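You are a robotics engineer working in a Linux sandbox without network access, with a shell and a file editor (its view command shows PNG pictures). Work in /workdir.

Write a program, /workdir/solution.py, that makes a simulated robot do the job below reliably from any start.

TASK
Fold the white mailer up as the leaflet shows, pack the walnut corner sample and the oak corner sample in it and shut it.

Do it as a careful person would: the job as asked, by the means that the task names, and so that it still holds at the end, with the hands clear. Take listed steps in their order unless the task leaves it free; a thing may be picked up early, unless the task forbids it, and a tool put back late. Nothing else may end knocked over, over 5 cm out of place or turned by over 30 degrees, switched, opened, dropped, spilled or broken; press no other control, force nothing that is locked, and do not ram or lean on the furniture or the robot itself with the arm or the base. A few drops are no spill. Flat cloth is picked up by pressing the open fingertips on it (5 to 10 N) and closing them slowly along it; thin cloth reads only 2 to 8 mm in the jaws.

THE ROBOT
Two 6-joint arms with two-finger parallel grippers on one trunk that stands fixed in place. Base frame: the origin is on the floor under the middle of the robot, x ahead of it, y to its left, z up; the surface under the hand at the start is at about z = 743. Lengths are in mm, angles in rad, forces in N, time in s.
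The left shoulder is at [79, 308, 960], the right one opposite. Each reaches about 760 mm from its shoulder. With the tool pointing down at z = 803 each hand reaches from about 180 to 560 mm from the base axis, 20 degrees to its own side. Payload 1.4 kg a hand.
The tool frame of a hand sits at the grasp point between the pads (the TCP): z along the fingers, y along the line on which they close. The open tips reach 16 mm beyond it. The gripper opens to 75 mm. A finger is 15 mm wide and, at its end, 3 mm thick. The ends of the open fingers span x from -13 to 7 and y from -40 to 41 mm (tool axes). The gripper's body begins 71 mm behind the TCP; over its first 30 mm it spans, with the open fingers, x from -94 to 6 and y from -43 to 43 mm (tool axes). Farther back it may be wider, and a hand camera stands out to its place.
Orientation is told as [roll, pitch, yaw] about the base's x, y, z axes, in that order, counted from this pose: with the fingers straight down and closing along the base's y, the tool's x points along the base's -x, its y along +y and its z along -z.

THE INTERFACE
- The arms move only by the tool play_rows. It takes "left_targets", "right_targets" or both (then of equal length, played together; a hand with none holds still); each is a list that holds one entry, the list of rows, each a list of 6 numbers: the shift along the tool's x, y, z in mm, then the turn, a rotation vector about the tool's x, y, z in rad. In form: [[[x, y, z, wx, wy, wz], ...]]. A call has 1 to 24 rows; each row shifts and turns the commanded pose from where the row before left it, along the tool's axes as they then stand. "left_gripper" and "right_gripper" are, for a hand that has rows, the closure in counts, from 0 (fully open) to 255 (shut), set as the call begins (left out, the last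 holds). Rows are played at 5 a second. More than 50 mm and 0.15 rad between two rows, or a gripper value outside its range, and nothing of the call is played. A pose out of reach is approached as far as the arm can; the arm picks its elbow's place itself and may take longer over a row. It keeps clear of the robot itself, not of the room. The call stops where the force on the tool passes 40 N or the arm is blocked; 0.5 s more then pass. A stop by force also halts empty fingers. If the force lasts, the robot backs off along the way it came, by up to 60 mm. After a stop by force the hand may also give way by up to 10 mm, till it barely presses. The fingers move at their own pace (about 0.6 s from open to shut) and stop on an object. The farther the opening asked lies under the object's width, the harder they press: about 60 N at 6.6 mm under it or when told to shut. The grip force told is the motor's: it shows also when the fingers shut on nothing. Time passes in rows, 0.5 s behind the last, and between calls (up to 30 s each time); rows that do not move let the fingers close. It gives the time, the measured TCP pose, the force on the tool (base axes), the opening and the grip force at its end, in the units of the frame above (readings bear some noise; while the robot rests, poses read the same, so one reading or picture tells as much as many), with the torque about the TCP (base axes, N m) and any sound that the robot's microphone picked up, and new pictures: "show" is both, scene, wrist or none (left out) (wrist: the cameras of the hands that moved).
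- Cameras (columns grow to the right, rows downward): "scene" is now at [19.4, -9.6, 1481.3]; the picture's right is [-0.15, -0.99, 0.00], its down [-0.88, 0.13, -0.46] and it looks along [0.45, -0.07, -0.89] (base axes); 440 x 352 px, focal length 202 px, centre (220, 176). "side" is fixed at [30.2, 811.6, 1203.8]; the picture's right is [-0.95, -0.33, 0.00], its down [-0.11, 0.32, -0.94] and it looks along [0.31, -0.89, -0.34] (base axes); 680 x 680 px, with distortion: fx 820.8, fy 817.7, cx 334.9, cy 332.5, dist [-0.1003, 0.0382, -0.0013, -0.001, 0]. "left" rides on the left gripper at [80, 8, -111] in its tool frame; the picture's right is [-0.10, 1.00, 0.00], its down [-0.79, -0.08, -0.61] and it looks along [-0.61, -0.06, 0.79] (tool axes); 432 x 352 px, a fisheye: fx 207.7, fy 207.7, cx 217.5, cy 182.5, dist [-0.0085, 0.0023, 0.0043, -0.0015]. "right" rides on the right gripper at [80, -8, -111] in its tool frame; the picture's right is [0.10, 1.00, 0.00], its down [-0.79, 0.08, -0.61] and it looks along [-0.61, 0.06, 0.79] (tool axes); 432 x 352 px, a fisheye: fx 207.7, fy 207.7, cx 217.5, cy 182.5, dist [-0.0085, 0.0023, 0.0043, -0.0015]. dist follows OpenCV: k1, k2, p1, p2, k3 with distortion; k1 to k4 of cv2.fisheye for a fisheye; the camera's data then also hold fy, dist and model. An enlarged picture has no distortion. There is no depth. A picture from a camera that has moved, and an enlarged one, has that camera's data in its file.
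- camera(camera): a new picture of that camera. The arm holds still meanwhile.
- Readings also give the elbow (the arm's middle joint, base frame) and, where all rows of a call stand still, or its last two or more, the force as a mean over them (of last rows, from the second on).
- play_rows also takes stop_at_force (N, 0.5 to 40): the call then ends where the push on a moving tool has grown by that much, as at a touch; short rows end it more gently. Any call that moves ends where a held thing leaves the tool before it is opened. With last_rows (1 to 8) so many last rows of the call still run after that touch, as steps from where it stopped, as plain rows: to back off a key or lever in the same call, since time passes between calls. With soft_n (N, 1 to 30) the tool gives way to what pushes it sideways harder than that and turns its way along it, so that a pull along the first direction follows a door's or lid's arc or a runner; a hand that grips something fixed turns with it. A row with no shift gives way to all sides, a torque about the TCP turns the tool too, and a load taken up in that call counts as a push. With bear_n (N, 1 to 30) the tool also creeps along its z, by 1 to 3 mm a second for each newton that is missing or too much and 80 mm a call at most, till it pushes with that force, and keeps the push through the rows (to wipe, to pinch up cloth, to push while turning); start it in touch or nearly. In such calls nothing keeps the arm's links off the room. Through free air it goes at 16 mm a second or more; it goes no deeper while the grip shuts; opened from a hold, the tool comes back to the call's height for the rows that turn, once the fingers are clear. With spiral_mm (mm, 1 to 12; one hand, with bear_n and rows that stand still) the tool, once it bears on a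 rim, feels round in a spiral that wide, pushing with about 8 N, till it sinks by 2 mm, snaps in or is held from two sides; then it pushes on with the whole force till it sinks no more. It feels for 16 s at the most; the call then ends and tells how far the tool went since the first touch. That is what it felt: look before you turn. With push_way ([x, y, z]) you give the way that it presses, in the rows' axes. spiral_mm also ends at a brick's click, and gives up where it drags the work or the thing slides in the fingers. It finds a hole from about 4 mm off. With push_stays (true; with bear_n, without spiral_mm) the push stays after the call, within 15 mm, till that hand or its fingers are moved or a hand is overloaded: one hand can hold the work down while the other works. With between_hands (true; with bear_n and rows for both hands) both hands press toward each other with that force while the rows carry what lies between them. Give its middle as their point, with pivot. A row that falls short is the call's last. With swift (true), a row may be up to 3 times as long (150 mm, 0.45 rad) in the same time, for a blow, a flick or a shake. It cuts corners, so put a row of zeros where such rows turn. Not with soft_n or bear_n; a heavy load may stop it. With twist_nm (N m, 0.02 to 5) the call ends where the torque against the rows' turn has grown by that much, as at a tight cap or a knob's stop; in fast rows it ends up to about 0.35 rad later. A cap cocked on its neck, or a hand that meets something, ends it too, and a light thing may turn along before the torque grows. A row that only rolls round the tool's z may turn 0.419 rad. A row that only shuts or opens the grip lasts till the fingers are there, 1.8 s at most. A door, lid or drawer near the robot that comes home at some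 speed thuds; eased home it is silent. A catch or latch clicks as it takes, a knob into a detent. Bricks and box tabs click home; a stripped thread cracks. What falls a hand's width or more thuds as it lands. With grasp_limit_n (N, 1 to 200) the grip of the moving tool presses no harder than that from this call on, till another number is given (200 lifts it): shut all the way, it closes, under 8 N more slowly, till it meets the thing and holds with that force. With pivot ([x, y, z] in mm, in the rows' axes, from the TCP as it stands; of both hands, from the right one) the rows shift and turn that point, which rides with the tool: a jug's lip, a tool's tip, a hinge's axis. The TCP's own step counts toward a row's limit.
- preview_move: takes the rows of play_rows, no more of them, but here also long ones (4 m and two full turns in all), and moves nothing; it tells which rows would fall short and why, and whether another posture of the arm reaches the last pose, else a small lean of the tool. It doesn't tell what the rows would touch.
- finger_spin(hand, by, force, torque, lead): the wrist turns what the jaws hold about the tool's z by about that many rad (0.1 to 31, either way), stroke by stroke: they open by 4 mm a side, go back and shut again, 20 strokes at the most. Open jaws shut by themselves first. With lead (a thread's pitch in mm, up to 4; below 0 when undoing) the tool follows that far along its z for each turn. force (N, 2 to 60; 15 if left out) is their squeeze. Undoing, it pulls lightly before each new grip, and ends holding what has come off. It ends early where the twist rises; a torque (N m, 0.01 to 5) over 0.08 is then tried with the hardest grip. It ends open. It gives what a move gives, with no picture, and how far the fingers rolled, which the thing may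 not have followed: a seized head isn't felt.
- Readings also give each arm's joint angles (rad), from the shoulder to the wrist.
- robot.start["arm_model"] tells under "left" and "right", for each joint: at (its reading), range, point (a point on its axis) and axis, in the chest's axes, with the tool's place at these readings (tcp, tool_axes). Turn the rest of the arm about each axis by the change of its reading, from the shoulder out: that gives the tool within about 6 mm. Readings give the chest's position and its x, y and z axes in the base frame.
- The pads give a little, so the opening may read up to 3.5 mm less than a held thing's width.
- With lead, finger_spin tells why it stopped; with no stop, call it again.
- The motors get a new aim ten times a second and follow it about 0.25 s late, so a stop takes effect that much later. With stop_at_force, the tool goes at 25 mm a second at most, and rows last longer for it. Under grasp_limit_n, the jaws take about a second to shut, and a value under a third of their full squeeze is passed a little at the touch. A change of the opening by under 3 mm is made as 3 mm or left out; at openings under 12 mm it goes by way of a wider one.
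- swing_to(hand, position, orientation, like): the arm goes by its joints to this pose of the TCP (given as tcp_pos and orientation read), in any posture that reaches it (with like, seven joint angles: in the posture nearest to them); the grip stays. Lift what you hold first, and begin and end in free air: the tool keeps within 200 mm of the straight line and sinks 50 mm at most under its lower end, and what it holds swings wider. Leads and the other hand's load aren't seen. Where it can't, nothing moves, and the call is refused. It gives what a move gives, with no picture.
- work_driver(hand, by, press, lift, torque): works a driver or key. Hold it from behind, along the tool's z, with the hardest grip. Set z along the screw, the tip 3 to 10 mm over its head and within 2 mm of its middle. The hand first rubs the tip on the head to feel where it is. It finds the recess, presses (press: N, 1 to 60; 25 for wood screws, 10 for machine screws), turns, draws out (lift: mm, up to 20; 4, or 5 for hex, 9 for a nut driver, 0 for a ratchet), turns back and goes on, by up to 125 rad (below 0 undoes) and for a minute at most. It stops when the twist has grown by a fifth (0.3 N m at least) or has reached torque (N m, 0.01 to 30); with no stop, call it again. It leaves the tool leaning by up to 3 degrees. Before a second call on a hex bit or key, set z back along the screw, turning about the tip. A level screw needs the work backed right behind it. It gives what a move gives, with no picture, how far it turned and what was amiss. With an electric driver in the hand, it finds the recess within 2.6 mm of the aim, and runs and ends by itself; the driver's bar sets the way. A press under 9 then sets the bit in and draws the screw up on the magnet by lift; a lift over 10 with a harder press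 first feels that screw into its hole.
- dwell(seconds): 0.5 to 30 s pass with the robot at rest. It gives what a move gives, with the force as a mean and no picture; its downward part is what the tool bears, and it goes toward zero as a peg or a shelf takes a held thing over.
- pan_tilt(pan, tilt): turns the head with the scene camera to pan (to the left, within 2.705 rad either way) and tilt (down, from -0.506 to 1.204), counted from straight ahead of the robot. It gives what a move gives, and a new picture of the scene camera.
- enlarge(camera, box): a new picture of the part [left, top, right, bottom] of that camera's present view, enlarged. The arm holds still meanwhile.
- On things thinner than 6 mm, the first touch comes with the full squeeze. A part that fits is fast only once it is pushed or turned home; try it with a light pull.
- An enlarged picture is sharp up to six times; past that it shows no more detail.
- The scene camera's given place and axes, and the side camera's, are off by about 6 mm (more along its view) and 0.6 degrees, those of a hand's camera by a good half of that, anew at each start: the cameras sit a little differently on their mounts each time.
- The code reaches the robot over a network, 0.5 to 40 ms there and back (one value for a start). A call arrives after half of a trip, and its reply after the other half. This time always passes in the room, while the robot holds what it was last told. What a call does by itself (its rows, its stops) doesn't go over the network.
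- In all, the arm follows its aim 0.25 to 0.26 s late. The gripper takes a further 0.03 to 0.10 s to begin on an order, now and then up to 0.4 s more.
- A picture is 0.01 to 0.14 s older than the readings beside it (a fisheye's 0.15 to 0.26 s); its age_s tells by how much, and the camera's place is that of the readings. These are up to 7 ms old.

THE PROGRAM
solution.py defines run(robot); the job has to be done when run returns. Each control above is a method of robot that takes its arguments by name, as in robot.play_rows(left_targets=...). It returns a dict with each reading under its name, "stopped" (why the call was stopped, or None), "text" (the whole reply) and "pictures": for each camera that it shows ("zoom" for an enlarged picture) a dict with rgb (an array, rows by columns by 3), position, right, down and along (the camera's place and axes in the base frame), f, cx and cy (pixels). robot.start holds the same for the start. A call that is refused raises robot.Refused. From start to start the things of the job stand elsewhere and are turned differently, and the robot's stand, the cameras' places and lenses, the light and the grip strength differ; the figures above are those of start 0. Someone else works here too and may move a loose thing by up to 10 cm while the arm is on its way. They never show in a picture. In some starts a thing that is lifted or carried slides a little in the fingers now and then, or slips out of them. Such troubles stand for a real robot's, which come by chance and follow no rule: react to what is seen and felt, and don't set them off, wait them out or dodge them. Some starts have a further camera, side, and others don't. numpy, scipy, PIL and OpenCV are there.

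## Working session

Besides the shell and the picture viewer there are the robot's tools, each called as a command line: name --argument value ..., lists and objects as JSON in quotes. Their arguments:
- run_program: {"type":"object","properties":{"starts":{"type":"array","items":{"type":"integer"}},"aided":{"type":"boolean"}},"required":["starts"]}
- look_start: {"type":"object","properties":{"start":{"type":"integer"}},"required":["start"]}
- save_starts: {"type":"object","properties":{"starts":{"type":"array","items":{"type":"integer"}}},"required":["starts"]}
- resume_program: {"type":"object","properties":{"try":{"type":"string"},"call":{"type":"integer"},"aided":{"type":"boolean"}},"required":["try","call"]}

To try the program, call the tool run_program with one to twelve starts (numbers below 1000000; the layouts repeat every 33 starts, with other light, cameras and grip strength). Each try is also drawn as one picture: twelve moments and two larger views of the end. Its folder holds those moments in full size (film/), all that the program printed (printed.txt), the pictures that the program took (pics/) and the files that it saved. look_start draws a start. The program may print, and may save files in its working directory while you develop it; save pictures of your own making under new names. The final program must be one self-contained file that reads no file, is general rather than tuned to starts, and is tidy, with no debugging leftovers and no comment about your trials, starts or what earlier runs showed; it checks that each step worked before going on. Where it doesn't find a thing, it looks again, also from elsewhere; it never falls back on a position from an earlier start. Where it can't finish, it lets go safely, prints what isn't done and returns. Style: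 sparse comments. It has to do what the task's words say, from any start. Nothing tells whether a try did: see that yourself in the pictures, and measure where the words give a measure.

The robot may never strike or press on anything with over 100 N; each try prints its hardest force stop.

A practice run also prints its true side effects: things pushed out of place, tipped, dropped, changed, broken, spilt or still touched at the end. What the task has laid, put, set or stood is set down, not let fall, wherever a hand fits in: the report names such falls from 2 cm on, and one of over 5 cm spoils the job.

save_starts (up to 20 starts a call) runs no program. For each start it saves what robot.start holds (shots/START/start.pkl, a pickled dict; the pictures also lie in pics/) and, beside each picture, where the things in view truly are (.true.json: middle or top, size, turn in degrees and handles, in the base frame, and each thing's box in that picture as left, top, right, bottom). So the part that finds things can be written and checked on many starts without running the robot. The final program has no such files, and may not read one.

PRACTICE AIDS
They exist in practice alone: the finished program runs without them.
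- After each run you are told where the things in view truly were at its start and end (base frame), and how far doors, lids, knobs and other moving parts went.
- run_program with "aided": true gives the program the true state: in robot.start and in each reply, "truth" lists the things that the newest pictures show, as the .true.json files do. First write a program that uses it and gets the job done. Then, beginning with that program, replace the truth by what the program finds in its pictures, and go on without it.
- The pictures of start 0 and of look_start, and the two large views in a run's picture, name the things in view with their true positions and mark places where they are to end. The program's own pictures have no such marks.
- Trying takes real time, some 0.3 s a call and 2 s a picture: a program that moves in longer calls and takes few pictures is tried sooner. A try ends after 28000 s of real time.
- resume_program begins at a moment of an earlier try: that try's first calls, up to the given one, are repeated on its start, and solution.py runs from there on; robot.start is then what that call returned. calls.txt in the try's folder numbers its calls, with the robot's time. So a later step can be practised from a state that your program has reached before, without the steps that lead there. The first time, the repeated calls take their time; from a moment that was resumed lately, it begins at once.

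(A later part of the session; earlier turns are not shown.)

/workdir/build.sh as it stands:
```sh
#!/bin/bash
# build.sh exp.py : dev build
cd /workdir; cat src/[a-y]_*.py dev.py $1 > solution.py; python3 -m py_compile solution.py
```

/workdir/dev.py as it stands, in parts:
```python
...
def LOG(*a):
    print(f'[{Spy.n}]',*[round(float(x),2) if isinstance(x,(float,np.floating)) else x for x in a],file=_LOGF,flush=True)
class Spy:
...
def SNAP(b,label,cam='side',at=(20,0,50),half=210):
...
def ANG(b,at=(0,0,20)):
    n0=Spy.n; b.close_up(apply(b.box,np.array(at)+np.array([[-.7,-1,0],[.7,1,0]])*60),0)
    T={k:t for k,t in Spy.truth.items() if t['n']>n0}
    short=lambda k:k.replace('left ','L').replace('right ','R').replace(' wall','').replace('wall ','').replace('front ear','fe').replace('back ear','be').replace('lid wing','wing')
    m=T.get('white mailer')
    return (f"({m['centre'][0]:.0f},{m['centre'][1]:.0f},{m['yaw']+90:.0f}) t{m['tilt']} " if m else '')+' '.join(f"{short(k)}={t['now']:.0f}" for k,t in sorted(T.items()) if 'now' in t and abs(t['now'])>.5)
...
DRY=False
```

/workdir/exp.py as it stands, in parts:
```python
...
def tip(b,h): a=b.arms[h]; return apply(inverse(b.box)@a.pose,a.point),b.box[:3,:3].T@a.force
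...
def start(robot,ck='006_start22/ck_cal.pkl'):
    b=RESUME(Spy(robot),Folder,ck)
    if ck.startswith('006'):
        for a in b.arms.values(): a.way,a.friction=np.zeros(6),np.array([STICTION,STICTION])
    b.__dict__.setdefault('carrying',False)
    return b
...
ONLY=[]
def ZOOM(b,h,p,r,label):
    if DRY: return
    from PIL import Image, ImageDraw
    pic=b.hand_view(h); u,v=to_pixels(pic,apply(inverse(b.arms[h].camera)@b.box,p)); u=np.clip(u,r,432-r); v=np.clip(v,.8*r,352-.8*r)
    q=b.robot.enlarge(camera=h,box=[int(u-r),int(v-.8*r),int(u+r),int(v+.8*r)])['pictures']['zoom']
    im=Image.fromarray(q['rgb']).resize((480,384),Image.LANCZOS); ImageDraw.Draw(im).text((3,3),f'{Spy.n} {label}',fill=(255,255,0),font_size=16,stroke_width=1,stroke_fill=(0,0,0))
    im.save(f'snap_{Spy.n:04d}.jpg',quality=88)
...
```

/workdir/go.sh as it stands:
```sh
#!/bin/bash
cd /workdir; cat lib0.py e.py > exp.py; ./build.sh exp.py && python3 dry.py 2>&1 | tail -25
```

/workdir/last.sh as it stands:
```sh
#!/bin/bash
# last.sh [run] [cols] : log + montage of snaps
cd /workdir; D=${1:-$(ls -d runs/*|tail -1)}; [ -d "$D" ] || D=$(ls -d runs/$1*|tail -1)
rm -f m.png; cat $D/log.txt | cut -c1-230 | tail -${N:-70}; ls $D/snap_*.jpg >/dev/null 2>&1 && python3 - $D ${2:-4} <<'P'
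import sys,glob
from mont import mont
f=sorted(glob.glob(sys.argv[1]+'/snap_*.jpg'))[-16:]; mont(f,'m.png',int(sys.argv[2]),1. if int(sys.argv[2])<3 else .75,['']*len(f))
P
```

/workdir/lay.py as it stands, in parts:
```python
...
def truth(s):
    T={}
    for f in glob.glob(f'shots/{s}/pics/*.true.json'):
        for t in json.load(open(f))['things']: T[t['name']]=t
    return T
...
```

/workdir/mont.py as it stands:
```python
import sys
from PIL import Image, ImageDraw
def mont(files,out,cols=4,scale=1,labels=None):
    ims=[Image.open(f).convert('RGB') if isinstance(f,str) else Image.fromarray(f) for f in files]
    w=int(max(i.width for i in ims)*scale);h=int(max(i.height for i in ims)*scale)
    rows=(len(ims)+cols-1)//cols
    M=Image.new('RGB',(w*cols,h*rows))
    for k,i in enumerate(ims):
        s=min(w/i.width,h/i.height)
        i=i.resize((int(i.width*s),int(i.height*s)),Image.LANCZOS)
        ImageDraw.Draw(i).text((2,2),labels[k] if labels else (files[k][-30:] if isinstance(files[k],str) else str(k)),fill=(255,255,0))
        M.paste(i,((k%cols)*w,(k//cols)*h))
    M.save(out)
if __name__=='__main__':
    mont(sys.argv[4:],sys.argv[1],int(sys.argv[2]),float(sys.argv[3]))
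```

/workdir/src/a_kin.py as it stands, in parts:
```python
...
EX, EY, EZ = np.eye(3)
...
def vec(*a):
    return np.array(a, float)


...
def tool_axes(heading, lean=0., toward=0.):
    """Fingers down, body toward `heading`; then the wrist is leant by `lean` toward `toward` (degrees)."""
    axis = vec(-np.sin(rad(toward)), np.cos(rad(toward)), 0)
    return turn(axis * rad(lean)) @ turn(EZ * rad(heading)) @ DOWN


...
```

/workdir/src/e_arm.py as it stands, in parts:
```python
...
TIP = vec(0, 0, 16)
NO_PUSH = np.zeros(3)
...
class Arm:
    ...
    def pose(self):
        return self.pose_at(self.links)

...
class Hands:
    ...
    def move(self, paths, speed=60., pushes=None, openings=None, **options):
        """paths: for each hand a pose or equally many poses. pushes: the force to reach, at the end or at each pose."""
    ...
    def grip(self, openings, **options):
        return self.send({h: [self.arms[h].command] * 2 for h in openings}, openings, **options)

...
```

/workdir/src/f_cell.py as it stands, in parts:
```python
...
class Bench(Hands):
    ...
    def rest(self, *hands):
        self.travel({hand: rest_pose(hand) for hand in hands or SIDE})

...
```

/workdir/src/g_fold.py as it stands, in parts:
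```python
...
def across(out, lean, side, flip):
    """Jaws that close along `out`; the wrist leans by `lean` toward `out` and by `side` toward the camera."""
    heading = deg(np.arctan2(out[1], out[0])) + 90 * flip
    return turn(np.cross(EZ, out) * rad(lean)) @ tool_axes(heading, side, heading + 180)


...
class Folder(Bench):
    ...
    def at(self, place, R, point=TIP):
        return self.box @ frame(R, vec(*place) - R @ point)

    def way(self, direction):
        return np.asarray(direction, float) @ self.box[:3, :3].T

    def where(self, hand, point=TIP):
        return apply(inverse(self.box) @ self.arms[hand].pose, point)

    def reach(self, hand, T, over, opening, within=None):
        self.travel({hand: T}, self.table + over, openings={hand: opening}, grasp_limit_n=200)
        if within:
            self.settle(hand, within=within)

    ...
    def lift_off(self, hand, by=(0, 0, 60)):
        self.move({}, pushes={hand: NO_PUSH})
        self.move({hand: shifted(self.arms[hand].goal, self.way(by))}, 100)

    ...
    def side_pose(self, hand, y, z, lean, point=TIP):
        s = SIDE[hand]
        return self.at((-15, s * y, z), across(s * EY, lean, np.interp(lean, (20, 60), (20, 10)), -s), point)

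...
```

```bash
cd /workdir; cat > e.py <<'E'
def run(robot):
    b=start(robot,'070_start22/ck_315.pkl'); ONLY.extend('Louter'.split())
    def S(t):
        if DRY: return
        s=ANG(b,(0,100,50)); LOG(t,b.arms[L].force,tip(b,L)[0],b.arms[L].opening,*[Spy.truth['left '+k]['now'] for k in('outer wall','wall top','inner wall')],s)
    P=vec(6,0,-71); pose=lambda y,z,lean:b.at((-28,y,z),across(EY,lean,42,-1),P)
    try:
      for out in (4,9):
        b.arms[L].point=TIP
        b.move({L:pose(105,76,-5)},20,{L:NO_PUSH},{L:26}); S('up')
        b.move({L:pose(108,76,-5)},20,{L:b.way((0,out,0))}); S('out')
        b.arms[L].point=(P+TIP)/2
        for f in (15,25,33):
            b.move({L:pose(108,70,-5)},20,{L:b.way((0,out,-f))}); S(f)
      for op in (9,7.5,6):
        r=b.grip({L:op},grasp_limit_n=200); S(f'op{op} {r["left_grasp_force"]}')
        b.grip({L:14})
    except Trouble: S('stop')
    b.move({},pushes={L:NO_PUSH}); b.grip({L:20}); S('open')
    b.lift_off(L); S('off'); LOG(b.heard); SNAP(b,'1sq','side',(0,100,40),110)
E
./go.sh
```

```text
dry ok
```

resume_program --try "070_start22" --call 315 --aided true

```text
start 22: the program ran to its end; ended at 466 s after 15 calls; force stops 0; side effects: sample mailer left inner is still touched; sample mailer right front ear is still touched; sample mailer right back ear is still touched; picture: runs/073_start22/film.png
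truly, at the start (base frame, mm): white mailer middle [394.0, 32.0, 758.0], turned -81.0 degrees; walnut corner sample middle [514.0, 326.0, 766.0], turned -88.0 degrees; white mailer inside top [398.0, 32.0, 759.0], turned -81.0 degrees; oak corner sample middle [520.0, -260.0, 766.0], turned -50.0 degrees; white mailer left front ear middle [277.0, 150.0, 758.0], turned to -0.0 degrees (shut 90.0, open 0.0); white mailer left outer wall middle [372.0, 170.0, 758.0], turned to 0.0 degrees (shut 90.0, open 0.0); white mailer left wall top middle [366.0, 204.0, 758.0], turned to -0.0 degrees (shut 90.0, open 0.0); white mailer left inner wall middle [361.0, 238.0, 758.0], turned to -0.0 degrees (shut 90.0, open 0.0); white mailer front wall middle [297.0, 16.0, 758.0], turned to 0.0 degrees (shut 90.0, open 0.0); white mailer left back ear middle [468.0, 180.0, 758.0], turned to 0.0 degrees (shut 90.0, open 0.0); white mailer back wall middle [491.0, 47.0, 758.0], turned to 0.0 degrees (shut 90.0, open 0.0); white mailer right front ear middle [320.0, -117.0, 758.0], turned to -0.0 degrees (shut 90.0, open 0.0); white mailer left lid wing middle [568.0, 182.0, 758.0], turned to 0.0 degrees (shut 90.0, open 0.0); white mailer right outer wall middle [416.0, -106.0, 758.0], turned to 0.0 degrees (shut 90.0, open 0.0); white mailer lid middle [586.0, 63.0, 758.0], turned to -0.0 degrees (shut 90.0, open 0.0); packing work board middle [523.0, -49.0, 752.0], turned -81.0 degrees
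truly, at the end (base frame, mm): white mailer middle [393.0, 24.0, 758.0], turned -82.0 degrees; walnut corner sample middle [514.0, 326.0, 766.0], turned -88.0 degrees; white mailer inside top [397.0, 25.0, 759.0], turned -82.0 degrees; oak corner sample middle [520.0, -260.0, 766.0], turned -50.0 degrees; white mailer left wall top middle [379.0, 129.0, 822.0], turned to 69.5 degrees (shut 90.0, open 0.0); white mailer left inner wall middle [379.0, 124.0, 792.0], turned to 108.7 degrees (shut 90.0, open 0.0); white mailer left outer wall middle [378.0, 132.0, 790.0], turned to 89.8 degrees (shut 90.0, open 0.0); white mailer left back ear middle [416.0, 134.0, 789.0], turned to 89.6 degrees (shut 90.0, open 0.0); white mailer right front ear middle [362.0, -67.0, 788.0], turned to 128.3 degrees (shut 90.0, open 0.0); white mailer right back ear middle [445.0, -62.0, 789.0], turned to 115.3 degrees (shut 90.0, open 0.0); white mailer left lid wing middle [444.0, 153.0, 888.0], turned to 9.9 degrees (shut 90.0, open 0.0); white mailer left front ear middle [343.0, 124.0, 787.0], turned to 89.6 degrees (shut 90.0, open 0.0); white mailer front wall middle [327.0, 16.0, 789.0], turned to 91.4 degrees (shut 90.0, open 0.0); white mailer back wall middle [460.0, 33.0, 790.0], turned to 88.0 degrees (shut 90.0, open 0.0); white mailer right outer wall middle [411.0, -114.0, 758.0], turned to 0.2 degrees (shut 90.0, open 0.0); white mailer lid middle [464.0, 34.0, 886.0], turned to -1.3 degrees (shut 90.0, open 0.0)
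truly, parts that move: white mailer left front ear turns from 90 (shut) to 0 (open) degrees: -0 at the start, -0 to 89.6 on the way, 89.6 at the end; white mailer left outer wall turns from 90 (shut) to 0 (open) degrees: 0 at the start, 0 to 89.9 on the way, 89.8 at the end; white mailer left wall top turns from 90 (shut) to 0 (open) degrees: -0 at the start, -0 to 69.7 on the way, 69.5 at the end; white mailer left inner wall turns from 90 (shut) to 0 (open) degrees: -0 at the start, -0 to 108.9 on the way, 108.7 at the end; white mailer front wall turns from 90 (shut) to 0 (open) degrees: 0 at the start, 0 to 91.4 on the way, 91.4 at the end; white mailer left back ear turns from 90 (shut) to 0 (open) degrees: 0 at the start, 0 to 89.6 on the way, 89.6 at the end; white mailer back wall turns from 90 (shut) to 0 (open) degrees: 0 at the start, 0 to 88 on the way, 88 at the end; white mailer right front ear turns from 90 (shut) to 0 (open) degrees: -0 at the start, -0 to 128.3 on the way, 128.3 at the end
```

```bash
cd /workdir && N=30 ./last.sh "" 3
```

```text
[317] up [-3.   4.7  1.9] [ 34.8 106.7  15.8] 25.5 89.8 69.5 108.8 (393,24,8) t0 back=88 front=91 Lbe=90 Lfe=90 Linner=109 Lwing=10 Louter=90 Ltop=70 lid=-1 Rbe=115 Rfe=128
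[319] out [ 4.9 -7.9 -4.6] [ 33.7 112.6  14.6] 25.8 89.9 69.4 108.8 (393,24,8) t0 back=88 front=91 Lbe=90 Lfe=90 Linner=109 Lwing=10 Louter=90 Ltop=69 lid=-1 Rbe=115 Rfe=128
[321] 15 [ 0.1 -2.9 19.6] [ -3.2 112.5  37.4] 25.8 89.9 69.6 108.7 (393,24,8) t0 back=88 front=91 Lbe=90 Lfe=90 Linner=109 Lwing=10 Louter=90 Ltop=70 lid=-1 Rbe=115 Rfe=128
[322] TEXT left hand out of reach, approached as far as the arm can: row 3 (row 3: the arm would meet the robot's body; short by 5.0 mm and 0.017 rad)
[323] stop [-0.6 -4.2 28.8] [ -6.6 113.2  32.3] 25.8 89.8 69.7 108.6 (393,24,8) t0 back=88 front=91 Lbe=90 Lfe=90 Linner=109 Lwing=10 Louter=90 Ltop=70 lid=-1 Rbe=115 Rfe=128
[326] open [-0.1 -0.7  1.9] [  1.3 106.9  41.7] 19.8 89.9 69.5 108.7 (393,24,8) t0 back=88 front=91 Lbe=90 Lfe=90 Linner=109 Lwing=10 Louter=90 Ltop=70 lid=-1 Rbe=115 Rfe=128
[329] off [-0.7  1.  -3.2] [ -3.  109.   98.1] 19.8 89.8 69.5 108.7 (393,24,8) t0 back=88 front=91 Lbe=90 Lfe=90 Linner=109 Lwing=10 Louter=90 Ltop=70 lid=-1 Rbe=115 Rfe=128
[329] 
[330] SNAP 1sq
```

```bash
cd /workdir && cut -c1-190 runs/060_start22/log.txt | tail -14; ls runs/060_start22/*.pkl; tail -12 runs/060_start22/solution.py; grep -A3 "^ROLL" runs/060_start22/solution.py; python3 - <<'P'
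import json,glob,numpy as np
D={}
for f in glob.glob('shots/*/pics/*scene*.true.json'):
    d=json.load(open(f)); T={t['name'].replace('white mailer ',''):t for t in (d if isinstance(d,list) else d['things'])}
    if 'white mailer' not in T: continue
    c=np.array(T['white mailer']['centre']); 
    for k,t in T.items():
        if 'pivot' in t:
            k2=k.replace('left ','').replace('right ','')
            for w in ('pivot','centre','handles'):
                if w in t: p=np.array(t[w]).reshape(-1,3)[0]-c; D.setdefault((k2,w),[]).append((np.hypot(*p[:2]),p[2]))
    for a in ('front ear','back ear','lid wing'):
        if 'left '+a in T and 'right '+a in T: D.setdefault((a,'Y'),[]).append((np.linalg.norm(np.subtract(T['left '+a]['pivot'],T['right '+a]['pivot']))/2,0))
for k,v in sorted(D.items()): print(k,np.mean(v,0).round(2),len(v))
P
```

```text
[278] 130 38 1.7 [-15.   90.6  36.8] to [-15.   91.   38.7] op 38.0 (393,25,8) t0 back=87 front=91 Linner=68 Louter=90 Ltop=66
[280] 142 34 1.5 [-16.1  94.1  29.2] to [-15.   93.   32.4] op 31.9 (393,25,8) t0 back=87 front=91 Linner=83 Louter=90 Ltop=66
[282] 150 30 1.0 [-17.6  95.3  23. ] to [-15.   94.8  28.6] op 28.9 (393,24,8) t0 back=87 front=91 Linner=90 Louter=90 Ltop=66
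[283] SNAP 150
[285] 158 25 1.1 [-19.1  97.8  18.7] to [-15.   97.   25.1] op 25.1 (393,24,8) t0 back=87 front=91 Linner=96 Louter=90 Ltop=66
[287] 165 21 0.9 [-21.5 100.7  14.7] to [-15.   99.3  22.2] op 21.7 (393,24,8) t0 back=87 front=91 Linner=103 Louter=90 Ltop=65
[289] 172 16 1.0 [-22.1 104.   11.8] to [-15.  101.8  19.7] op 15.2 (393,24,8) t0 back=87 front=91 Linner=110 Louter=90 Ltop=65
[291] 178 11 1.3 [-22.5 105.2  10.2] to [-15.  104.1  17.7] op 11.4 (393,24,8) t0 back=87 front=91 Linner=113 Louter=90 Ltop=65
[293] squeeze [-22.  105.8  10.1] to [-15.  104.1  17.7] op 8.7 (393,24,8) t0 back=87 front=91 Linner=114 Louter=90 Ltop=66
[294] SNAP 1sq
[296] open [-22.1 105.5   9.8] to [-15.  104.1  17.7] op 13.7 (393,24,8) t0 back=87 front=91 Linner=112 Louter=90 Ltop=66
[298] open [-22.4 105.2   9.8] to [-15.  104.1  17.7] op 19.8 (393,24,8) t0 back=87 front=91 Linner=110 Louter=90 Ltop=64
[300] open [-22.  105.4   9.8] to [-15.  104.1  17.7] op 30.0 (393,24,8) t0 back=87 front=91 Linner=106 Louter=90 Ltop=62
[301] SNAP 1open
runs/060_start22/ck_266.pkl
runs/060_start22/ck_271.pkl
runs/060_start22/ck_276.pkl
runs/060_start22/ck_283.pkl
runs/060_start22/ck_294.pkl
runs/060_start22/ck_301.pkl
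    for st in states:
        F=panel_frames(b.box,{**b.angles,**st})
        for n in PANELS:
            if n not in skip: best=min(best,(min(card_distance(F,n,P).min(),(card_distance(F,n,B[:,:3])-B[:,3]).min()),n))
    return best
ONLY=[]
def run(robot):
    b=start(robot,'058_start22/ck_261.pkl'); ONLY.extend('front back Louter Ltop Linner'.split())
    b.roll_side(L)
    r=b.grip({L:0},grasp_limit_n=10); SEE(b,L,'squeeze',(0,100,50)); SNAP(b,'1sq',L)
    for op in (14,20,30): b.grip({L:op}); SEE(b,L,'open',(0,100,50))
    SNAP(b,'1open',L)
('back ear', 'Y') [104.94   0.  ] 7
('back ear', 'centre') [165.9   0. ] 42
('back ear', 'handles') [184.37   0.  ] 42
('back ear', 'pivot') [144.   0.] 42
('back wall', 'centre') [98.2  0. ] 24
('back wall', 'pivot') [66.5  0. ] 24
('front ear', 'Y') [104.92   0.  ] 26
('front ear', 'centre') [165.89   0.  ] 60
('front ear', 'handles') [184.41   0.  ] 60
('front ear', 'pivot') [144.02   0.  ] 60
('front wall', 'centre') [97.76  0.  ] 24
('front wall', 'pivot') [66.43  0.  ] 24
('inner wall', 'centre') [209.09   0.  ] 57
('inner wall', 'handles') [232.38   0.  ] 57
('inner wall', 'pivot') [178.02   0.  ] 57
('lid', 'centre') [194.41   0.  ] 13
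('lid', 'pivot') [129.48   0.  ] 13
('lid wing', 'Y') [97.28  0.  ] 2
('lid wing', 'centre') [230.04   0.  ] 25
('lid wing', 'handles') [254.33   0.  ] 25
('lid wing', 'pivot') [215.76   0.  ] 25
('outer wall', 'centre') [140.04   0.  ] 59
('outer wall', 'pivot') [108.22   0.  ] 59
('tuck flap', 'centre') [286.82   0.  ] 3
('tuck flap', 'handles') [307.14   0.  ] 3
('tuck flap', 'pivot') [258.82   0.  ] 3
('wall top', 'centre') [174.8   0. ] 53
('wall top', 'pivot') [171.37   0.  ] 53
```

```bash
cd /workdir && cat > e.py <<'E'
def run(robot):
    b=start(robot,'060_start22/ck_301.pkl'); ONLY.extend('Louter'.split())
    def S(t):
        if DRY: return
        s=ANG(b,(0,100,50)); LOG(t,b.arms[L].force,tip(b,L)[0],b.arms[L].opening,*[Spy.truth['left '+k]['now'] for k in('outer wall','wall top','inner wall')])
    P=vec(6,0,-71); pose=lambda y,z,lean:b.at((-15,y,z),across(EY,lean,40,-1),P)
    try:
      b.arms[L].point=P
      for g in (5,12):
        b.move({L:pose(105,78,0)},30,{L:NO_PUSH},{L:20}); S('up')
        r=b.grip({L:0},grasp_limit_n=g); S(f'sq {r["left_grasp_force"]}')
        for f in (5,12,20,28,34):
            b.move({L:pose(105,71,0)},20,{L:b.way((0,0,-f))}); S(f)
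        b.grip({L:14}); S('open')
    except Trouble: S('stop')
    b.move({},pushes={L:NO_PUSH}); b.grip({L:20}); S('open')
    b.lift_off(L); S('off'); LOG(b.heard); SNAP(b,'1sq','side',(0,100,40),110)
E
./go.sh
```

```text
dry ok
```

resume_program --try "060_start22" --call 301 --aided true

```text
start 22: the program ran to its end; ended at 471 s after 37 calls; force stops 1, the hardest at 40 N; side effects: sample mailer left side is still touched; sample mailer left inner is still touched; sample mailer right front ear is still touched; sample mailer left dust is still touched; sample mailer right back ear is still touched; picture: runs/074_start22/film.png
truly, at the start (base frame, mm): white mailer middle [394.0, 32.0, 758.0], turned -81.0 degrees; walnut corner sample middle [514.0, 326.0, 766.0], turned -88.0 degrees; white mailer inside top [398.0, 32.0, 759.0], turned -81.0 degrees; oak corner sample middle [520.0, -260.0, 766.0], turned -50.0 degrees; white mailer left front ear middle [277.0, 150.0, 758.0], turned to -0.0 degrees (shut 90.0, open 0.0); white mailer left outer wall middle [372.0, 170.0, 758.0], turned to 0.0 degrees (shut 90.0, open 0.0); white mailer left wall top middle [366.0, 204.0, 758.0], turned to -0.0 degrees (shut 90.0, open 0.0); white mailer left inner wall middle [361.0, 238.0, 758.0], turned to -0.0 degrees (shut 90.0, open 0.0); white mailer front wall middle [297.0, 16.0, 758.0], turned to 0.0 degrees (shut 90.0, open 0.0); white mailer left back ear middle [468.0, 180.0, 758.0], turned to 0.0 degrees (shut 90.0, open 0.0); white mailer back wall middle [491.0, 47.0, 758.0], turned to 0.0 degrees (shut 90.0, open 0.0); white mailer right front ear middle [320.0, -117.0, 758.0], turned to -0.0 degrees (shut 90.0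, open 0.0); white mailer left lid wing middle [568.0, 182.0, 758.0], turned to 0.0 degrees (shut 90.0, open 0.0); white mailer right outer wall middle [416.0, -106.0, 758.0], turned to 0.0 degrees (shut 90.0, open 0.0); white mailer lid middle [586.0, 63.0, 758.0], turned to -0.0 degrees (shut 90.0, open 0.0); packing work board middle [523.0, -49.0, 752.0], turned -81.0 degrees
truly, at the end (base frame, mm): white mailer middle [389.0, 28.0, 765.0], turned -81.0 degrees; walnut corner sample middle [514.0, 326.0, 766.0], turned -88.0 degrees; white mailer inside top [393.0, 29.0, 767.0], turned -81.0 degrees; oak corner sample middle [520.0, -260.0, 766.0], turned -50.0 degrees; white mailer left wall top middle [373.0, 131.0, 837.0], turned to 49.5 degrees (shut 90.0, open 0.0); white mailer left back ear middle [411.0, 136.0, 804.0], turned to 89.3 degrees (shut 90.0, open 0.0); white mailer left inner wall middle [375.0, 113.0, 813.0], turned to 99.4 degrees (shut 90.0, open 0.0); white mailer left outer wall middle [372.0, 134.0, 804.0], turned to 87.4 degrees (shut 90.0, open 0.0); white mailer right front ear middle [363.0, -66.0, 789.0], turned to 126.4 degrees (shut 90.0, open 0.0); white mailer right back ear middle [445.0, -59.0, 791.0], turned to 111.8 degrees (shut 90.0, open 0.0); white mailer left front ear middle [337.0, 124.0, 801.0], turned to 89.5 degrees (shut 90.0, open 0.0); white mailer left lid wing middle [443.0, 150.0, 902.0], turned to 7.3 degrees (shut 90.0, open 0.0); white mailer front wall middle [325.0, 16.0, 796.0], turned to 91.4 degrees (shut 90.0, open 0.0); white mailer back wall middle [457.0, 38.0, 797.0], turned to 86.6 degrees (shut 90.0, open 0.0); white mailer right outer wall middle [412.0, -109.0, 758.0], turned to 3.8 degrees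 (shut 90.0, open 0.0); white mailer lid middle [465.0, 32.0, 892.0], turned to -1.3 degrees (shut 90.0, open 0.0)
truly, parts that move: white mailer left front ear turns from 90 (shut) to 0 (open) degrees: -0 at the start, -0 to 90 on the way, 89.5 at the end; white mailer left outer wall turns from 90 (shut) to 0 (open) degrees: 0 at the start, 0 to 90.4 on the way, 87.4 at the end; white mailer left wall top turns from 90 (shut) to 0 (open) degrees: -0 at the start, -0 to 70.3 on the way, 49.5 at the end; white mailer left inner wall turns from 90 (shut) to 0 (open) degrees: -0 at the start, -0 to 120.3 on the way, 99.4 at the end; white mailer front wall turns from 90 (shut) to 0 (open) degrees: 0 at the start, 0 to 92 on the way, 91.4 at the end; white mailer left back ear turns from 90 (shut) to 0 (open) degrees: 0 at the start, 0 to 90 on the way, 89.3 at the end; white mailer back wall turns from 90 (shut) to 0 (open) degrees: 0 at the start, 0 to 87.1 on the way, 86.6 at the end; white mailer right front ear turns from 90 (shut) to 0 (open) degrees: -0 at the start, -0 to 127.5 on the way, 126.4 at the end
```

```bash
cd /workdir && N=30 ./last.sh "" 3
```

```text
[303] up [-1.3 -1.3  3.3] [-20.5 102.   75.7] 21.3 89.5 56.4 111.6
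[305] sq 8.3 [-0.5 -1.6  3.1] [-19.7 105.5  74.1] 9.1 90.4 59.2 120.3
[307] 5 [-4.6 -0.8 12. ] [-20.3 105.5  73.4] 9.1 90.4 60.1 119.5
[309] 12 [-4.9 -0.6 19. ] [-20.7 105.4  71.9] 8.4 90.4 60.5 119.1
[311] 20 [-6.  -1.3 24.9] [-22.  105.8  69.9] 8.4 90.4 60.8 118.9
[313] 28 [-5.8 -0.8 29.4] [-26.  108.5  64.9] 8.4 90.4 61.0 118.7
[315] 34 [-7.8 -0.2 34.4] [-26.6 108.4  63.9] 8.4 90.4 61.4 118.3
[317] open [-3.5 -1.8 32.4] [-26.7 106.7  63. ] 14.4 89.6 70.3 105.2
[319] up [-1.2 -1.  -4.3] [-18.3 102.2  81.9] 20.1 89.4 62.4 105.8
[321] sq 32.9 [-2.5 -0.1 -0.5] [-18.4 104.9  82. ] 8.4 90.3 62.5 117.2
[323] 5 [-7.4 -1.4 19.6] [-18.5 105.1  80.8] 8.4 90.3 62.5 117.2
[325] 12 [-8.9  0.9 24.9] [-19.  104.8  79.8] 8.4 90.3 62.5 117.2
[327] 20 [-10.   -0.1  31.1] [-21.  105.9  75.2] 8.4 90.3 62.7 117.1
[329] 28 [-9.6  0.8 36.7] [-24.4 107.3  72.5] 8.4 90.3 62.9 116.9
[330] STOPPED stopped in row 3 (left hand): the force on the tool passed its limit a [-3.1, 1.2, 5.3] [1.2, -0.2, 2.3]
[331] stop [-3.1  1.2  5.3] [-19.3 104.9  79.3] 8.4 90.3 63.3 116.5
[334] open [-0.5 -0.7 -0.2] [-19.3 104.   80.5] 19.8 89.8 61.4 112.2
[337] off [-0.5 -0.1 -5.5] [-22.9 104.7 129.1] 19.8 87.5 49.5 99.5
[337] 
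[338] SNAP 1sq
```

```bash
cd /workdir && cat > e.py <<'E'
def run(robot):
    b=start(robot,'060_start22/ck_301.pkl'); ONLY.extend('Louter'.split())
    def S(t):
        if DRY: return
        s=ANG(b,(0,100,50)); LOG(t,b.arms[L].force,b.where(L),b.arms[L].opening,*[Spy.truth['left '+k]['now'] for k in('outer wall','wall top','inner wall')])
    P=vec(6,0,-71); pose=lambda y,z,lean:b.at((-12,y,z),across(EY,lean,40,-1),P)
    try:
      for out in (2,4.5,8):
        b.arms[L].point=TIP
        b.move({L:pose(104,78,-5)},20,{L:NO_PUSH},{L:24}); S('up')
        b.move({L:pose(107,78,-5)},20,{L:b.way((0,out,0))}); S('out')
        b.arms[L].point=(3*P+TIP)/4
        for f in (6,14,22,29):
            b.move({L:pose(107,71,-5)},20,{L:b.way((0,out*1.5,-f))}); S(f)
    except Trouble: S('stop')
    b.move({},pushes={L:NO_PUSH}); b.grip({L:30}); S('open')
    b.lift_off(L); S('off'); LOG(b.heard); SNAP(b,'1sq','side',(0,100,40),110)
E
./go.sh
```

```text
dry ok
```

resume_program --try "060_start22" --call 301 --aided true

```text
start 22: the program ran to its end; ended at 474 s after 43 calls; force stops 0; side effects: sample mailer left inner is still touched; sample mailer right front ear is still touched; sample mailer right back ear is still touched; picture: runs/075_start22/film.png
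truly, at the start (base frame, mm): white mailer middle [394.0, 32.0, 758.0], turned -81.0 degrees; walnut corner sample middle [514.0, 326.0, 766.0], turned -88.0 degrees; white mailer inside top [398.0, 32.0, 759.0], turned -81.0 degrees; oak corner sample middle [520.0, -260.0, 766.0], turned -50.0 degrees; white mailer left front ear middle [277.0, 150.0, 758.0], turned to -0.0 degrees (shut 90.0, open 0.0); white mailer left outer wall middle [372.0, 170.0, 758.0], turned to 0.0 degrees (shut 90.0, open 0.0); white mailer left wall top middle [366.0, 204.0, 758.0], turned to -0.0 degrees (shut 90.0, open 0.0); white mailer left inner wall middle [361.0, 238.0, 758.0], turned to -0.0 degrees (shut 90.0, open 0.0); white mailer front wall middle [297.0, 16.0, 758.0], turned to 0.0 degrees (shut 90.0, open 0.0); white mailer left back ear middle [468.0, 180.0, 758.0], turned to 0.0 degrees (shut 90.0, open 0.0); white mailer back wall middle [491.0, 47.0, 758.0], turned to 0.0 degrees (shut 90.0, open 0.0); white mailer right front ear middle [320.0, -117.0, 758.0], turned to -0.0 degrees (shut 90.0, open 0.0); white mailer left lid wing middle [568.0, 182.0, 758.0], turned to 0.0 degrees (shut 90.0, open 0.0); white mailer right outer wall middle [416.0, -106.0, 758.0], turned to 0.0 degrees (shut 90.0, open 0.0); white mailer lid middle [586.0, 63.0, 758.0], turned to -0.0 degrees (shut 90.0, open 0.0); packing work board middle [523.0, -49.0, 752.0], turned -81.0 degrees
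truly, at the end (base frame, mm): white mailer middle [393.0, 24.0, 758.0], turned -82.0 degrees; walnut corner sample middle [514.0, 326.0, 766.0], turned -88.0 degrees; white mailer inside top [397.0, 25.0, 759.0], turned -82.0 degrees; oak corner sample middle [520.0, -260.0, 766.0], turned -50.0 degrees; white mailer left wall top middle [377.0, 145.0, 822.0], turned to 43.1 degrees (shut 90.0, open 0.0); white mailer left inner wall middle [381.0, 113.0, 817.0], turned to 75.5 degrees (shut 90.0, open 0.0); white mailer left back ear middle [416.0, 134.0, 789.0], turned to 88.2 degrees (shut 90.0, open 0.0); white mailer left outer wall middle [377.0, 139.0, 789.0], turned to 76.4 degrees (shut 90.0, open 0.0); white mailer right front ear middle [363.0, -67.0, 787.0], turned to 127.6 degrees (shut 90.0, open 0.0); white mailer left lid wing middle [447.0, 153.0, 887.0], turned to 7.3 degrees (shut 90.0, open 0.0); white mailer right back ear middle [445.0, -62.0, 789.0], turned to 115.2 degrees (shut 90.0, open 0.0); white mailer left front ear middle [344.0, 124.0, 787.0], turned to 89.2 degrees (shut 90.0, open 0.0); white mailer front wall middle [328.0, 16.0, 789.0], turned to 92.0 degrees (shut 90.0, open 0.0); white mailer back wall middle [460.0, 33.0, 790.0], turned to 87.4 degrees (shut 90.0, open 0.0); white mailer right outer wall middle [411.0, -114.0, 758.0], turned to 0.1 degrees (shut 90.0, open 0.0); white mailer lid middle [466.0, 34.0, 886.0], turned to -1.4 degrees (shut 90.0, open 0.0)
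truly, parts that move: white mailer left front ear turns from 90 (shut) to 0 (open) degrees: -0 at the start, -0 to 89.7 on the way, 89.2 at the end; white mailer left outer wall turns from 90 (shut) to 0 (open) degrees: 0 at the start, 0 to 90.1 on the way, 76.4 at the end; white mailer left wall top turns from 90 (shut) to 0 (open) degrees: -0 at the start, -0 to 70 on the way, 43.1 at the end; white mailer left inner wall turns from 90 (shut) to 0 (open) degrees: -0 at the start, -0 to 116.9 on the way, 75.5 at the end; white mailer front wall turns from 90 (shut) to 0 (open) degrees: 0 at the start, 0 to 92 on the way, 92 at the end; white mailer left back ear turns from 90 (shut) to 0 (open) degrees: 0 at the start, 0 to 89.7 on the way, 88.2 at the end; white mailer back wall turns from 90 (shut) to 0 (open) degrees: 0 at the start, 0 to 87.4 on the way, 87.4 at the end; white mailer right front ear turns from 90 (shut) to 0 (open) degrees: -0 at the start, -0 to 127.6 on the way, 127.6 at the end
```

```bash
cd /workdir && N=30 ./last.sh "" 3
```

```text
[303] up [ 0.  -1.3  3.2] [ 40.4 102.2  11.2] 23.9 89.6 56.3 112.2
[305] out [ 3.7 -6.9 -4.1] [ 41.9 105.   11. ] 23.9 89.8 56.3 114.8
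[307] 6 [-1.5 -2.8 11.3] [ 40.2 109.1   7.3] 23.9 90.1 59.1 116.8
[309] 14 [-6.3 -2.  18.7] [ 38.7 109.4   4.9] 23.9 89.7 69.6 106.8
[311] 22 [-3.2 -4.2 25.4] [ 34.3 113.   -1. ] 23.9 89.7 69.7 106.7
[313] 29 [-3.  -3.3 29.4] [ 32.5 113.   -2.7] 23.9 89.7 69.7 106.6
[315] up [ 0.5  0.  -3.7] [ 37.3 106.5  11.1] 23.9 89.7 67.3 107.4
[317] out [ 2.1 -7.1 -2.3] [ 39.5 113.8  12.2] 24.3 90.1 66.7 113.2
[319] 6 [-2.4 -5.8 14.1] [ 39.  113.8   6.3] 24.3 90.1 67.3 112.6
[321] 14 [-2.4 -6.7 19.8] [ 35.7 115.9   3.6] 24.3 90.1 68.1 111.8
[323] 22 [-1.2 -6.9 25.3] [ 32.3 117.6  -1.9] 24.3 90.0 69.2 110.8
[325] 29 [-1.1 -5.2 31. ] [ 31.5 117.9  -2.6] 24.3 89.9 70.0 110.0
[327] up [-0.2  1.2 -5. ] [ 39.1 108.    8.4] 23.9 89.9 67.4 108.7
[329] out [  3.8 -11.7  -5.6] [ 39.7 115.7   9.3] 24.7 90.1 66.7 113.2
[331] 6 [ -4.2 -10.2  12.8] [ 38.  116.8   6. ] 24.7 90.1 66.9 113.0
[333] 14 [-5.8 -8.  21.5] [ 35.  118.3   3.2] 24.7 90.1 68.1 111.9
[335] 22 [ -3.5 -10.9  25. ] [ 32.5 119.7  -1.5] 24.7 90.0 69.1 110.9
[336] TEXT left hand out of reach, approached as far as the arm can: row 3 (row 3: the arm would meet the robot's body; short by 9.0 mm and 0.035 rad)
[337] stop [-3.  -9.2 28.4] [ 31.2 119.3  -2.6] 24.3 90.0 69.8 110.2
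[340] open [-0.5 -0.4  1. ] [ 41.3 111.5   9.2] 30.8 89.8 68.3 108.2
[343] off [ 0.6  0.4 -3.1] [ 40.2 110.4  68.9] 30.4 76.4 43.1 75.5
[343] 
[344] SNAP 1sq
```

```bash
cd /workdir && cat > e.py <<'E'
def run(robot):
    b=start(robot,'064_start22/ck_305.pkl'); ONLY.extend('Louter'.split())
    def S(t):
        if DRY: return
        s=ANG(b,(0,100,50)); LOG(t,b.arms[L].force,b.where(L),b.arms[L].opening,*[Spy.truth['left '+k]['now'] for k in('outer wall','wall top','inner wall')],s[:16])
    try:
        b.arms[L].point=TIP
        b.move({L:b.side_pose(L,107,20,-8)},20,{L:NO_PUSH,R:-28*EZ},{L:34}); S('up')
        for out in (4,8,12,16,20):
            b.move({L:b.side_pose(L,116,20,-8)},20,{L:b.way((0,out,-.9*out+3))}); S(out)
        ZOOM(b,L,(-35,101,2),50,'tab')
        for out in (12,6):
            b.move({},20,{L:b.way((0,out,-1.3*out))}); S(out)
    except Trouble: S('stop')
    b.move({L:b.side_pose(L,107,20,-8)},20,{L:NO_PUSH}); S('open')
    b.lift_off(L); S('off'); LOG(b.heard); SNAP(b,'1sq','side',(0,100,40),110)
E
./go.sh
```

```text
dry ok
```

resume_program --try "064_start22" --call 305 --aided true

```text
start 22: the program ran to its end; ended at 463 s after 24 calls; force stops 0; side effects: sample mailer right front ear is still touched; sample mailer right back ear is still touched; picture: runs/076_start22/film.png
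truly, at the start (base frame, mm): white mailer middle [394.0, 32.0, 758.0], turned -81.0 degrees; walnut corner sample middle [514.0, 326.0, 766.0], turned -88.0 degrees; white mailer inside top [398.0, 32.0, 759.0], turned -81.0 degrees; oak corner sample middle [520.0, -260.0, 766.0], turned -50.0 degrees; white mailer left front ear middle [277.0, 150.0, 758.0], turned to -0.0 degrees (shut 90.0, open 0.0); white mailer left outer wall middle [372.0, 170.0, 758.0], turned to 0.0 degrees (shut 90.0, open 0.0); white mailer left wall top middle [366.0, 204.0, 758.0], turned to -0.0 degrees (shut 90.0, open 0.0); white mailer left inner wall middle [361.0, 238.0, 758.0], turned to -0.0 degrees (shut 90.0, open 0.0); white mailer front wall middle [297.0, 16.0, 758.0], turned to 0.0 degrees (shut 90.0, open 0.0); white mailer left back ear middle [468.0, 180.0, 758.0], turned to 0.0 degrees (shut 90.0, open 0.0); white mailer back wall middle [491.0, 47.0, 758.0], turned to 0.0 degrees (shut 90.0, open 0.0); white mailer right front ear middle [320.0, -117.0, 758.0], turned to -0.0 degrees (shut 90.0, open 0.0); white mailer left lid wing middle [568.0, 182.0, 758.0], turned to 0.0 degrees (shut 90.0, open 0.0); white mailer right outer wall middle [416.0, -106.0, 758.0], turned to 0.0 degrees (shut 90.0, open 0.0); white mailer lid middle [586.0, 63.0, 758.0], turned to -0.0 degrees (shut 90.0, open 0.0); packing work board middle [523.0, -49.0, 752.0], turned -81.0 degrees
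truly, at the end (base frame, mm): white mailer middle [393.0, 24.0, 758.0], turned -82.0 degrees; walnut corner sample middle [514.0, 327.0, 766.0], turned -88.0 degrees; white mailer inside top [397.0, 25.0, 759.0], turned -82.0 degrees; oak corner sample middle [520.0, -260.0, 766.0], turned -50.0 degrees; white mailer left wall top middle [379.0, 129.0, 822.0], turned to 70.4 degrees (shut 90.0, open 0.0); white mailer right front ear middle [362.0, -67.0, 788.0], turned to 127.6 degrees (shut 90.0, open 0.0); white mailer right back ear middle [445.0, -62.0, 789.0], turned to 115.0 degrees (shut 90.0, open 0.0); white mailer left inner wall middle [380.0, 125.0, 792.0], turned to 108.6 degrees (shut 90.0, open 0.0); white mailer left outer wall middle [379.0, 132.0, 790.0], turned to 89.8 degrees (shut 90.0, open 0.0); white mailer left front ear middle [344.0, 124.0, 787.0], turned to 89.6 degrees (shut 90.0, open 0.0); white mailer left back ear middle [417.0, 134.0, 789.0], turned to 89.6 degrees (shut 90.0, open 0.0); white mailer front wall middle [328.0, 16.0, 789.0], turned to 91.4 degrees (shut 90.0, open 0.0); white mailer left lid wing middle [446.0, 153.0, 888.0], turned to 9.9 degrees (shut 90.0, open 0.0); white mailer back wall middle [460.0, 33.0, 790.0], turned to 87.7 degrees (shut 90.0, open 0.0); white mailer right outer wall middle [411.0, -114.0, 758.0], turned to 0.2 degrees (shut 90.0, open 0.0); white mailer lid middle [465.0, 34.0, 886.0], turned to -1.3 degrees (shut 90.0, open 0.0)
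truly, parts that move: white mailer left front ear turns from 90 (shut) to 0 (open) degrees: -0 at the start, -0 to 89.6 on the way, 89.6 at the end; white mailer left outer wall turns from 90 (shut) to 0 (open) degrees: 0 at the start, 0 to 90 on the way, 89.8 at the end; white mailer left wall top turns from 90 (shut) to 0 (open) degrees: -0 at the start, -0 to 71.1 on the way, 70.4 at the end; white mailer left inner wall turns from 90 (shut) to 0 (open) degrees: -0 at the start, -0 to 109.7 on the way, 108.6 at the end; white mailer front wall turns from 90 (shut) to 0 (open) degrees: 0 at the start, 0 to 91.4 on the way, 91.4 at the end; white mailer left back ear turns from 90 (shut) to 0 (open) degrees: 0 at the start, 0 to 89.6 on the way, 89.6 at the end; white mailer back wall turns from 90 (shut) to 0 (open) degrees: 0 at the start, 0 to 87.7 on the way, 87.7 at the end; white mailer right front ear turns from 90 (shut) to 0 (open) degrees: -0 at the start, -0 to 127.6 on the way, 127.6 at the end
```

```bash
cd /workdir && N=30 ./last.sh "" 3
```

```text
[307] up [-3.5  5.3  1. ] [-16.8 105.6  20.1] 34.6 89.9 69.4 109.1 (393,24,8) t0 ba
[309] 4 [ 3.9 -9.2 -3.1] [-19.8 118.2  18.4] 35.0 89.9 69.4 109.2 (393,24,8) t0 ba
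[311] 8 [  3.2 -10.4   0. ] [-21.4 120.1  18.5] 35.3 89.9 69.4 109.2 (393,24,8) t0 ba
[313] 12 [  3.9 -13.8   4. ] [-22.6 121.8  17.6] 35.3 89.9 69.3 109.4 (393,24,8) t0 ba
[315] 16 [  3.2 -17.3   5.6] [-25.1 125.6  15.6] 35.7 90.0 70.4 109.7 (393,24,8) t0 ba
[317] 20 [  3.2 -19.4   8.5] [-25.9 126.9  15. ] 36.1 89.9 70.7 109.4 (393,24,8) t0 ba
[321] 12 [  2.8 -11.9   8.2] [-25.2 124.5  15.3] 35.3 89.9 71.0 109.0 (393,24,8) t0 ba
[323] 6 [ 3.1 -7.8  2.4] [-21.9 120.6  17.1] 35.0 89.9 71.1 109.0 (393,24,8) t0 ba
[325] open [-4.4  4.5  1.1] [-19.3 106.   20.2] 34.6 89.9 70.4 108.6 (393,24,8) t0 ba
[328] off [-0.6 -0.1 -3. ] [-12.8 102.2  84.7] 34.6 89.8 70.4 108.6 (393,24,8) t0 ba
[328] 
[329] SNAP 1sq
```

```bash
cd /workdir && cat > e.py <<'E'
def run(robot):
    b=start(robot,'076_start22/ck_329.pkl'); ONLY.extend('Louter'.split())
    def S(t):
        if DRY: return
        s=ANG(b,(0,100,50)); LOG(t,b.arms[L].force,b.where(L),b.arms[L].opening,*[Spy.truth['left '+k]['now'] for k in('outer wall','wall top','inner wall')],s[:16])
    Rm=tool_axes(-90,10,90)
    b.arms[L].point=TIP
    b.reach(L,b.at((0,97,78),Rm),70,0,1.2); S('above')
    b.move({L:b.at((0,97,66),Rm)},20); S('on')
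    try:
        for f in (10,20,28,35):
            b.move({},pushes={L:-f*EZ}); S(f)
        b.robot.dwell(seconds=20); S('dwell')
        b.move({},pushes={L:NO_PUSH}); S(0)
        b.move({},pushes={L:-60*EZ}); S(60)
    except Trouble: S('stop')
    b.lift_off(L); S('off'); LOG(b.heard); SNAP(b,'1sq','side',(0,100,40),110)
    b.rest(L); b.grip({R:45}); b.move({},pushes={R:-5*EZ}); b.grip({R:75}); b.lift_off(R); b.look()
    C=b.arms[R].mount[:3,3]
    b.reach(R,b.at((-22,20,80),tool_axes(90,55,-100),C),100,30,2)
    ZOOM(b,R,(-35,101,2),40,'tab'); ZOOM(b,R,(35,101,2),40,'tab'); S('end')
E
./go.sh
```

```text
dry ok
```

resume_program --try "076_start22" --call 329 --aided true

```text
start 22: the program ran to its end; ended at 528 s after 48 calls; force stops 1, the hardest at 54 N; side effects: none; picture: runs/077_start22/film.png
truly, at the start (base frame, mm): white mailer middle [394.0, 32.0, 758.0], turned -81.0 degrees; walnut corner sample middle [514.0, 326.0, 766.0], turned -88.0 degrees; white mailer inside top [398.0, 32.0, 759.0], turned -81.0 degrees; oak corner sample middle [520.0, -260.0, 766.0], turned -50.0 degrees; white mailer left front ear middle [277.0, 150.0, 758.0], turned to -0.0 degrees (shut 90.0, open 0.0); white mailer left outer wall middle [372.0, 170.0, 758.0], turned to 0.0 degrees (shut 90.0, open 0.0); white mailer left wall top middle [366.0, 204.0, 758.0], turned to -0.0 degrees (shut 90.0, open 0.0); white mailer left inner wall middle [361.0, 238.0, 758.0], turned to -0.0 degrees (shut 90.0, open 0.0); white mailer front wall middle [297.0, 16.0, 758.0], turned to 0.0 degrees (shut 90.0, open 0.0); white mailer left back ear middle [468.0, 180.0, 758.0], turned to 0.0 degrees (shut 90.0, open 0.0); white mailer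 back wall middle [491.0, 47.0, 758.0], turned to 0.0 degrees (shut 90.0, open 0.0); white mailer right front ear middle [320.0, -117.0, 758.0], turned to -0.0 degrees (shut 90.0, open 0.0); white mailer left lid wing middle [568.0, 182.0, 758.0], turned to 0.0 degrees (shut 90.0, open 0.0); white mailer right outer wall middle [416.0, -106.0, 758.0], turned to 0.0 degrees (shut 90.0, open 0.0); white mailer lid middle [586.0, 63.0, 758.0], turned to -0.0 degrees (shut 90.0, open 0.0); packing work board middle [523.0, -49.0, 752.0], turned -81.0 degrees
truly, at the end (base frame, mm): white mailer middle [404.0, 57.0, 758.0], turned -70.0 degrees; walnut corner sample middle [514.0, 326.0, 766.0], turned -88.0 degrees; oak corner sample middle [520.0, -260.0, 766.0], turned -50.0 degrees; white mailer left wall top middle [369.0, 156.0, 821.0], turned to 93.8 degrees (shut 90.0, open 0.0); white mailer left outer wall middle [368.0, 159.0, 790.0], turned to 89.6 degrees (shut 90.0, open 0.0); white mailer left inner wall middle [370.0, 152.0, 789.0], turned to 85.5 degrees (shut 90.0, open 0.0); white mailer left front ear middle [334.0, 143.0, 789.0], turned to 89.6 degrees (shut 90.0, open 0.0); white mailer left lid wing middle [425.0, 192.0, 887.0], turned to 9.9 degrees (shut 90.0, open 0.0); white mailer front wall middle [341.0, 34.0, 789.0], turned to 88.3 degrees (shut 90.0, open 0.0); white mailer back wall middle [468.0, 79.0, 790.0], turned to 88.6 degrees (shut 90.0, open 0.0); white mailer lid middle [470.0, 80.0, 886.0], turned to 0.1 degrees (shut 90.0, open 0.0); white mailer tuck flap middle [472.0, 81.0, 979.0], turned to -0.4 degrees (shut 90.0, open 0.0); white mailer right front ear middle [405.0, -54.0, 789.0], turned to 90.6 degrees (shut 90.0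, open 0.0); white mailer right back ear middle [478.0, -36.0, 789.0], turned to 76.6 degrees (shut 90.0, open 0.0); white mailer right lid wing middle [511.0, -33.0, 887.0], turned to 0.0 degrees (shut 90.0, open 0.0); white mailer right outer wall middle [452.0, -75.0, 758.0], turned to 0.0 degrees (shut 90.0, open 0.0)
truly, parts that move: white mailer left front ear turns from 90 (shut) to 0 (open) degrees: -0 at the start, -0 to 89.6 on the way, 89.6 at the end; white mailer left outer wall turns from 90 (shut) to 0 (open) degrees: 0 at the start, 0 to 90 on the way, 89.6 at the end; white mailer left wall top turns from 90 (shut) to 0 (open) degrees: -0 at the start, -0 to 94.9 on the way, 93.8 at the end; white mailer left inner wall turns from 90 (shut) to 0 (open) degrees: -0 at the start, -0 to 109.7 on the way, 85.5 at the end; white mailer front wall turns from 90 (shut) to 0 (open) degrees: 0 at the start, 0 to 91.4 on the way, 88.3 at the end; white mailer left back ear turns from 90 (shut) to 0 (open) degrees: 0 at the start, 0 to 89.6 on the way, 89.6 at the end; white mailer back wall turns from 90 (shut) to 0 (open) degrees: 0 at the start, 0 to 88.6 on the way, 88.6 at the end; white mailer right front ear turns from 90 (shut) to 0 (open) degrees: -0 at the start, -0 to 165.2 on the way, 90.6 at the end
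```

```bash
cd /workdir && N=30 ./last.sh "" 3
```

```text
[336] above [-0.3  0.1  2. ] [-0.1 97.1 77.2] 0.0 89.8 70.4 108.6 (393,24,7) t0 ba
[338] on [ 0.3 -0.6  3.1] [ 0.9 95.7 66.9] 0.0 89.8 70.4 108.6 (393,24,7) t0 ba
[340] 10 [ 3.1 -2.1 15.5] [-0.1 95.2 63.2] 0.0 89.9 71.2 107.8 (393,24,7) t0 ba
[341] TEXT heard: click, click
[342] 20 [-0.6 -1.  22. ] [-1.  95.6 60.1] 0.0 89.6 88.2 91.6 (393,24,7) t0 ba
[344] 28 [-2.1  0.6 26.5] [-4.9 97.2 53.8] 0.0 89.6 94.9 85.5 (393,24,7) t0 ba
[346] 35 [ 0.3 -1.7 32.1] [-5.3 97.4 53.1] 0.0 89.6 94.9 85.5 (393,24,7) t0 ba
[348] dwell [ 0.3 -1.7 32.1] [-5.3 97.4 53.1] 0.0 89.6 94.9 85.5 (393,24,7) t0 ba
[350] 0 [-2.6  0.   3.4] [ 0.5 94.5 61.5] 0.0 89.6 94.9 85.5 (393,24,7) t0 ba
[351] STOPPED stopped in row 6 (left hand): the force on the tool passed its limit a [1.3, -2.0, 5.6] [-1.3, 0.2, 3.4]
[352] stop [ 1.3 -2.   5.6] [-11.9  93.2  43.2] 0.0 89.6 94.0 85.4 (393,24,7) t0 ba
[355] off [ 0.3  0.8 -3.1] [ -5.   90.4 113.3] 0.0 89.6 93.9 85.4 (393,25,7) t0 ba
[355] heard: click, click
[356] SNAP 1sq
[365] look  (394,14,9) t0 back=88 front=88 Lfe=90 Linner=86 Ltop=94 Rbe=77 Rfe=91 Rtop=1
[377] end [ 0.7 -0.8 -3.7] [-71.4 387.9 235.1] 0.0 89.6 93.8 85.5 (404,57,20) t0 b
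```

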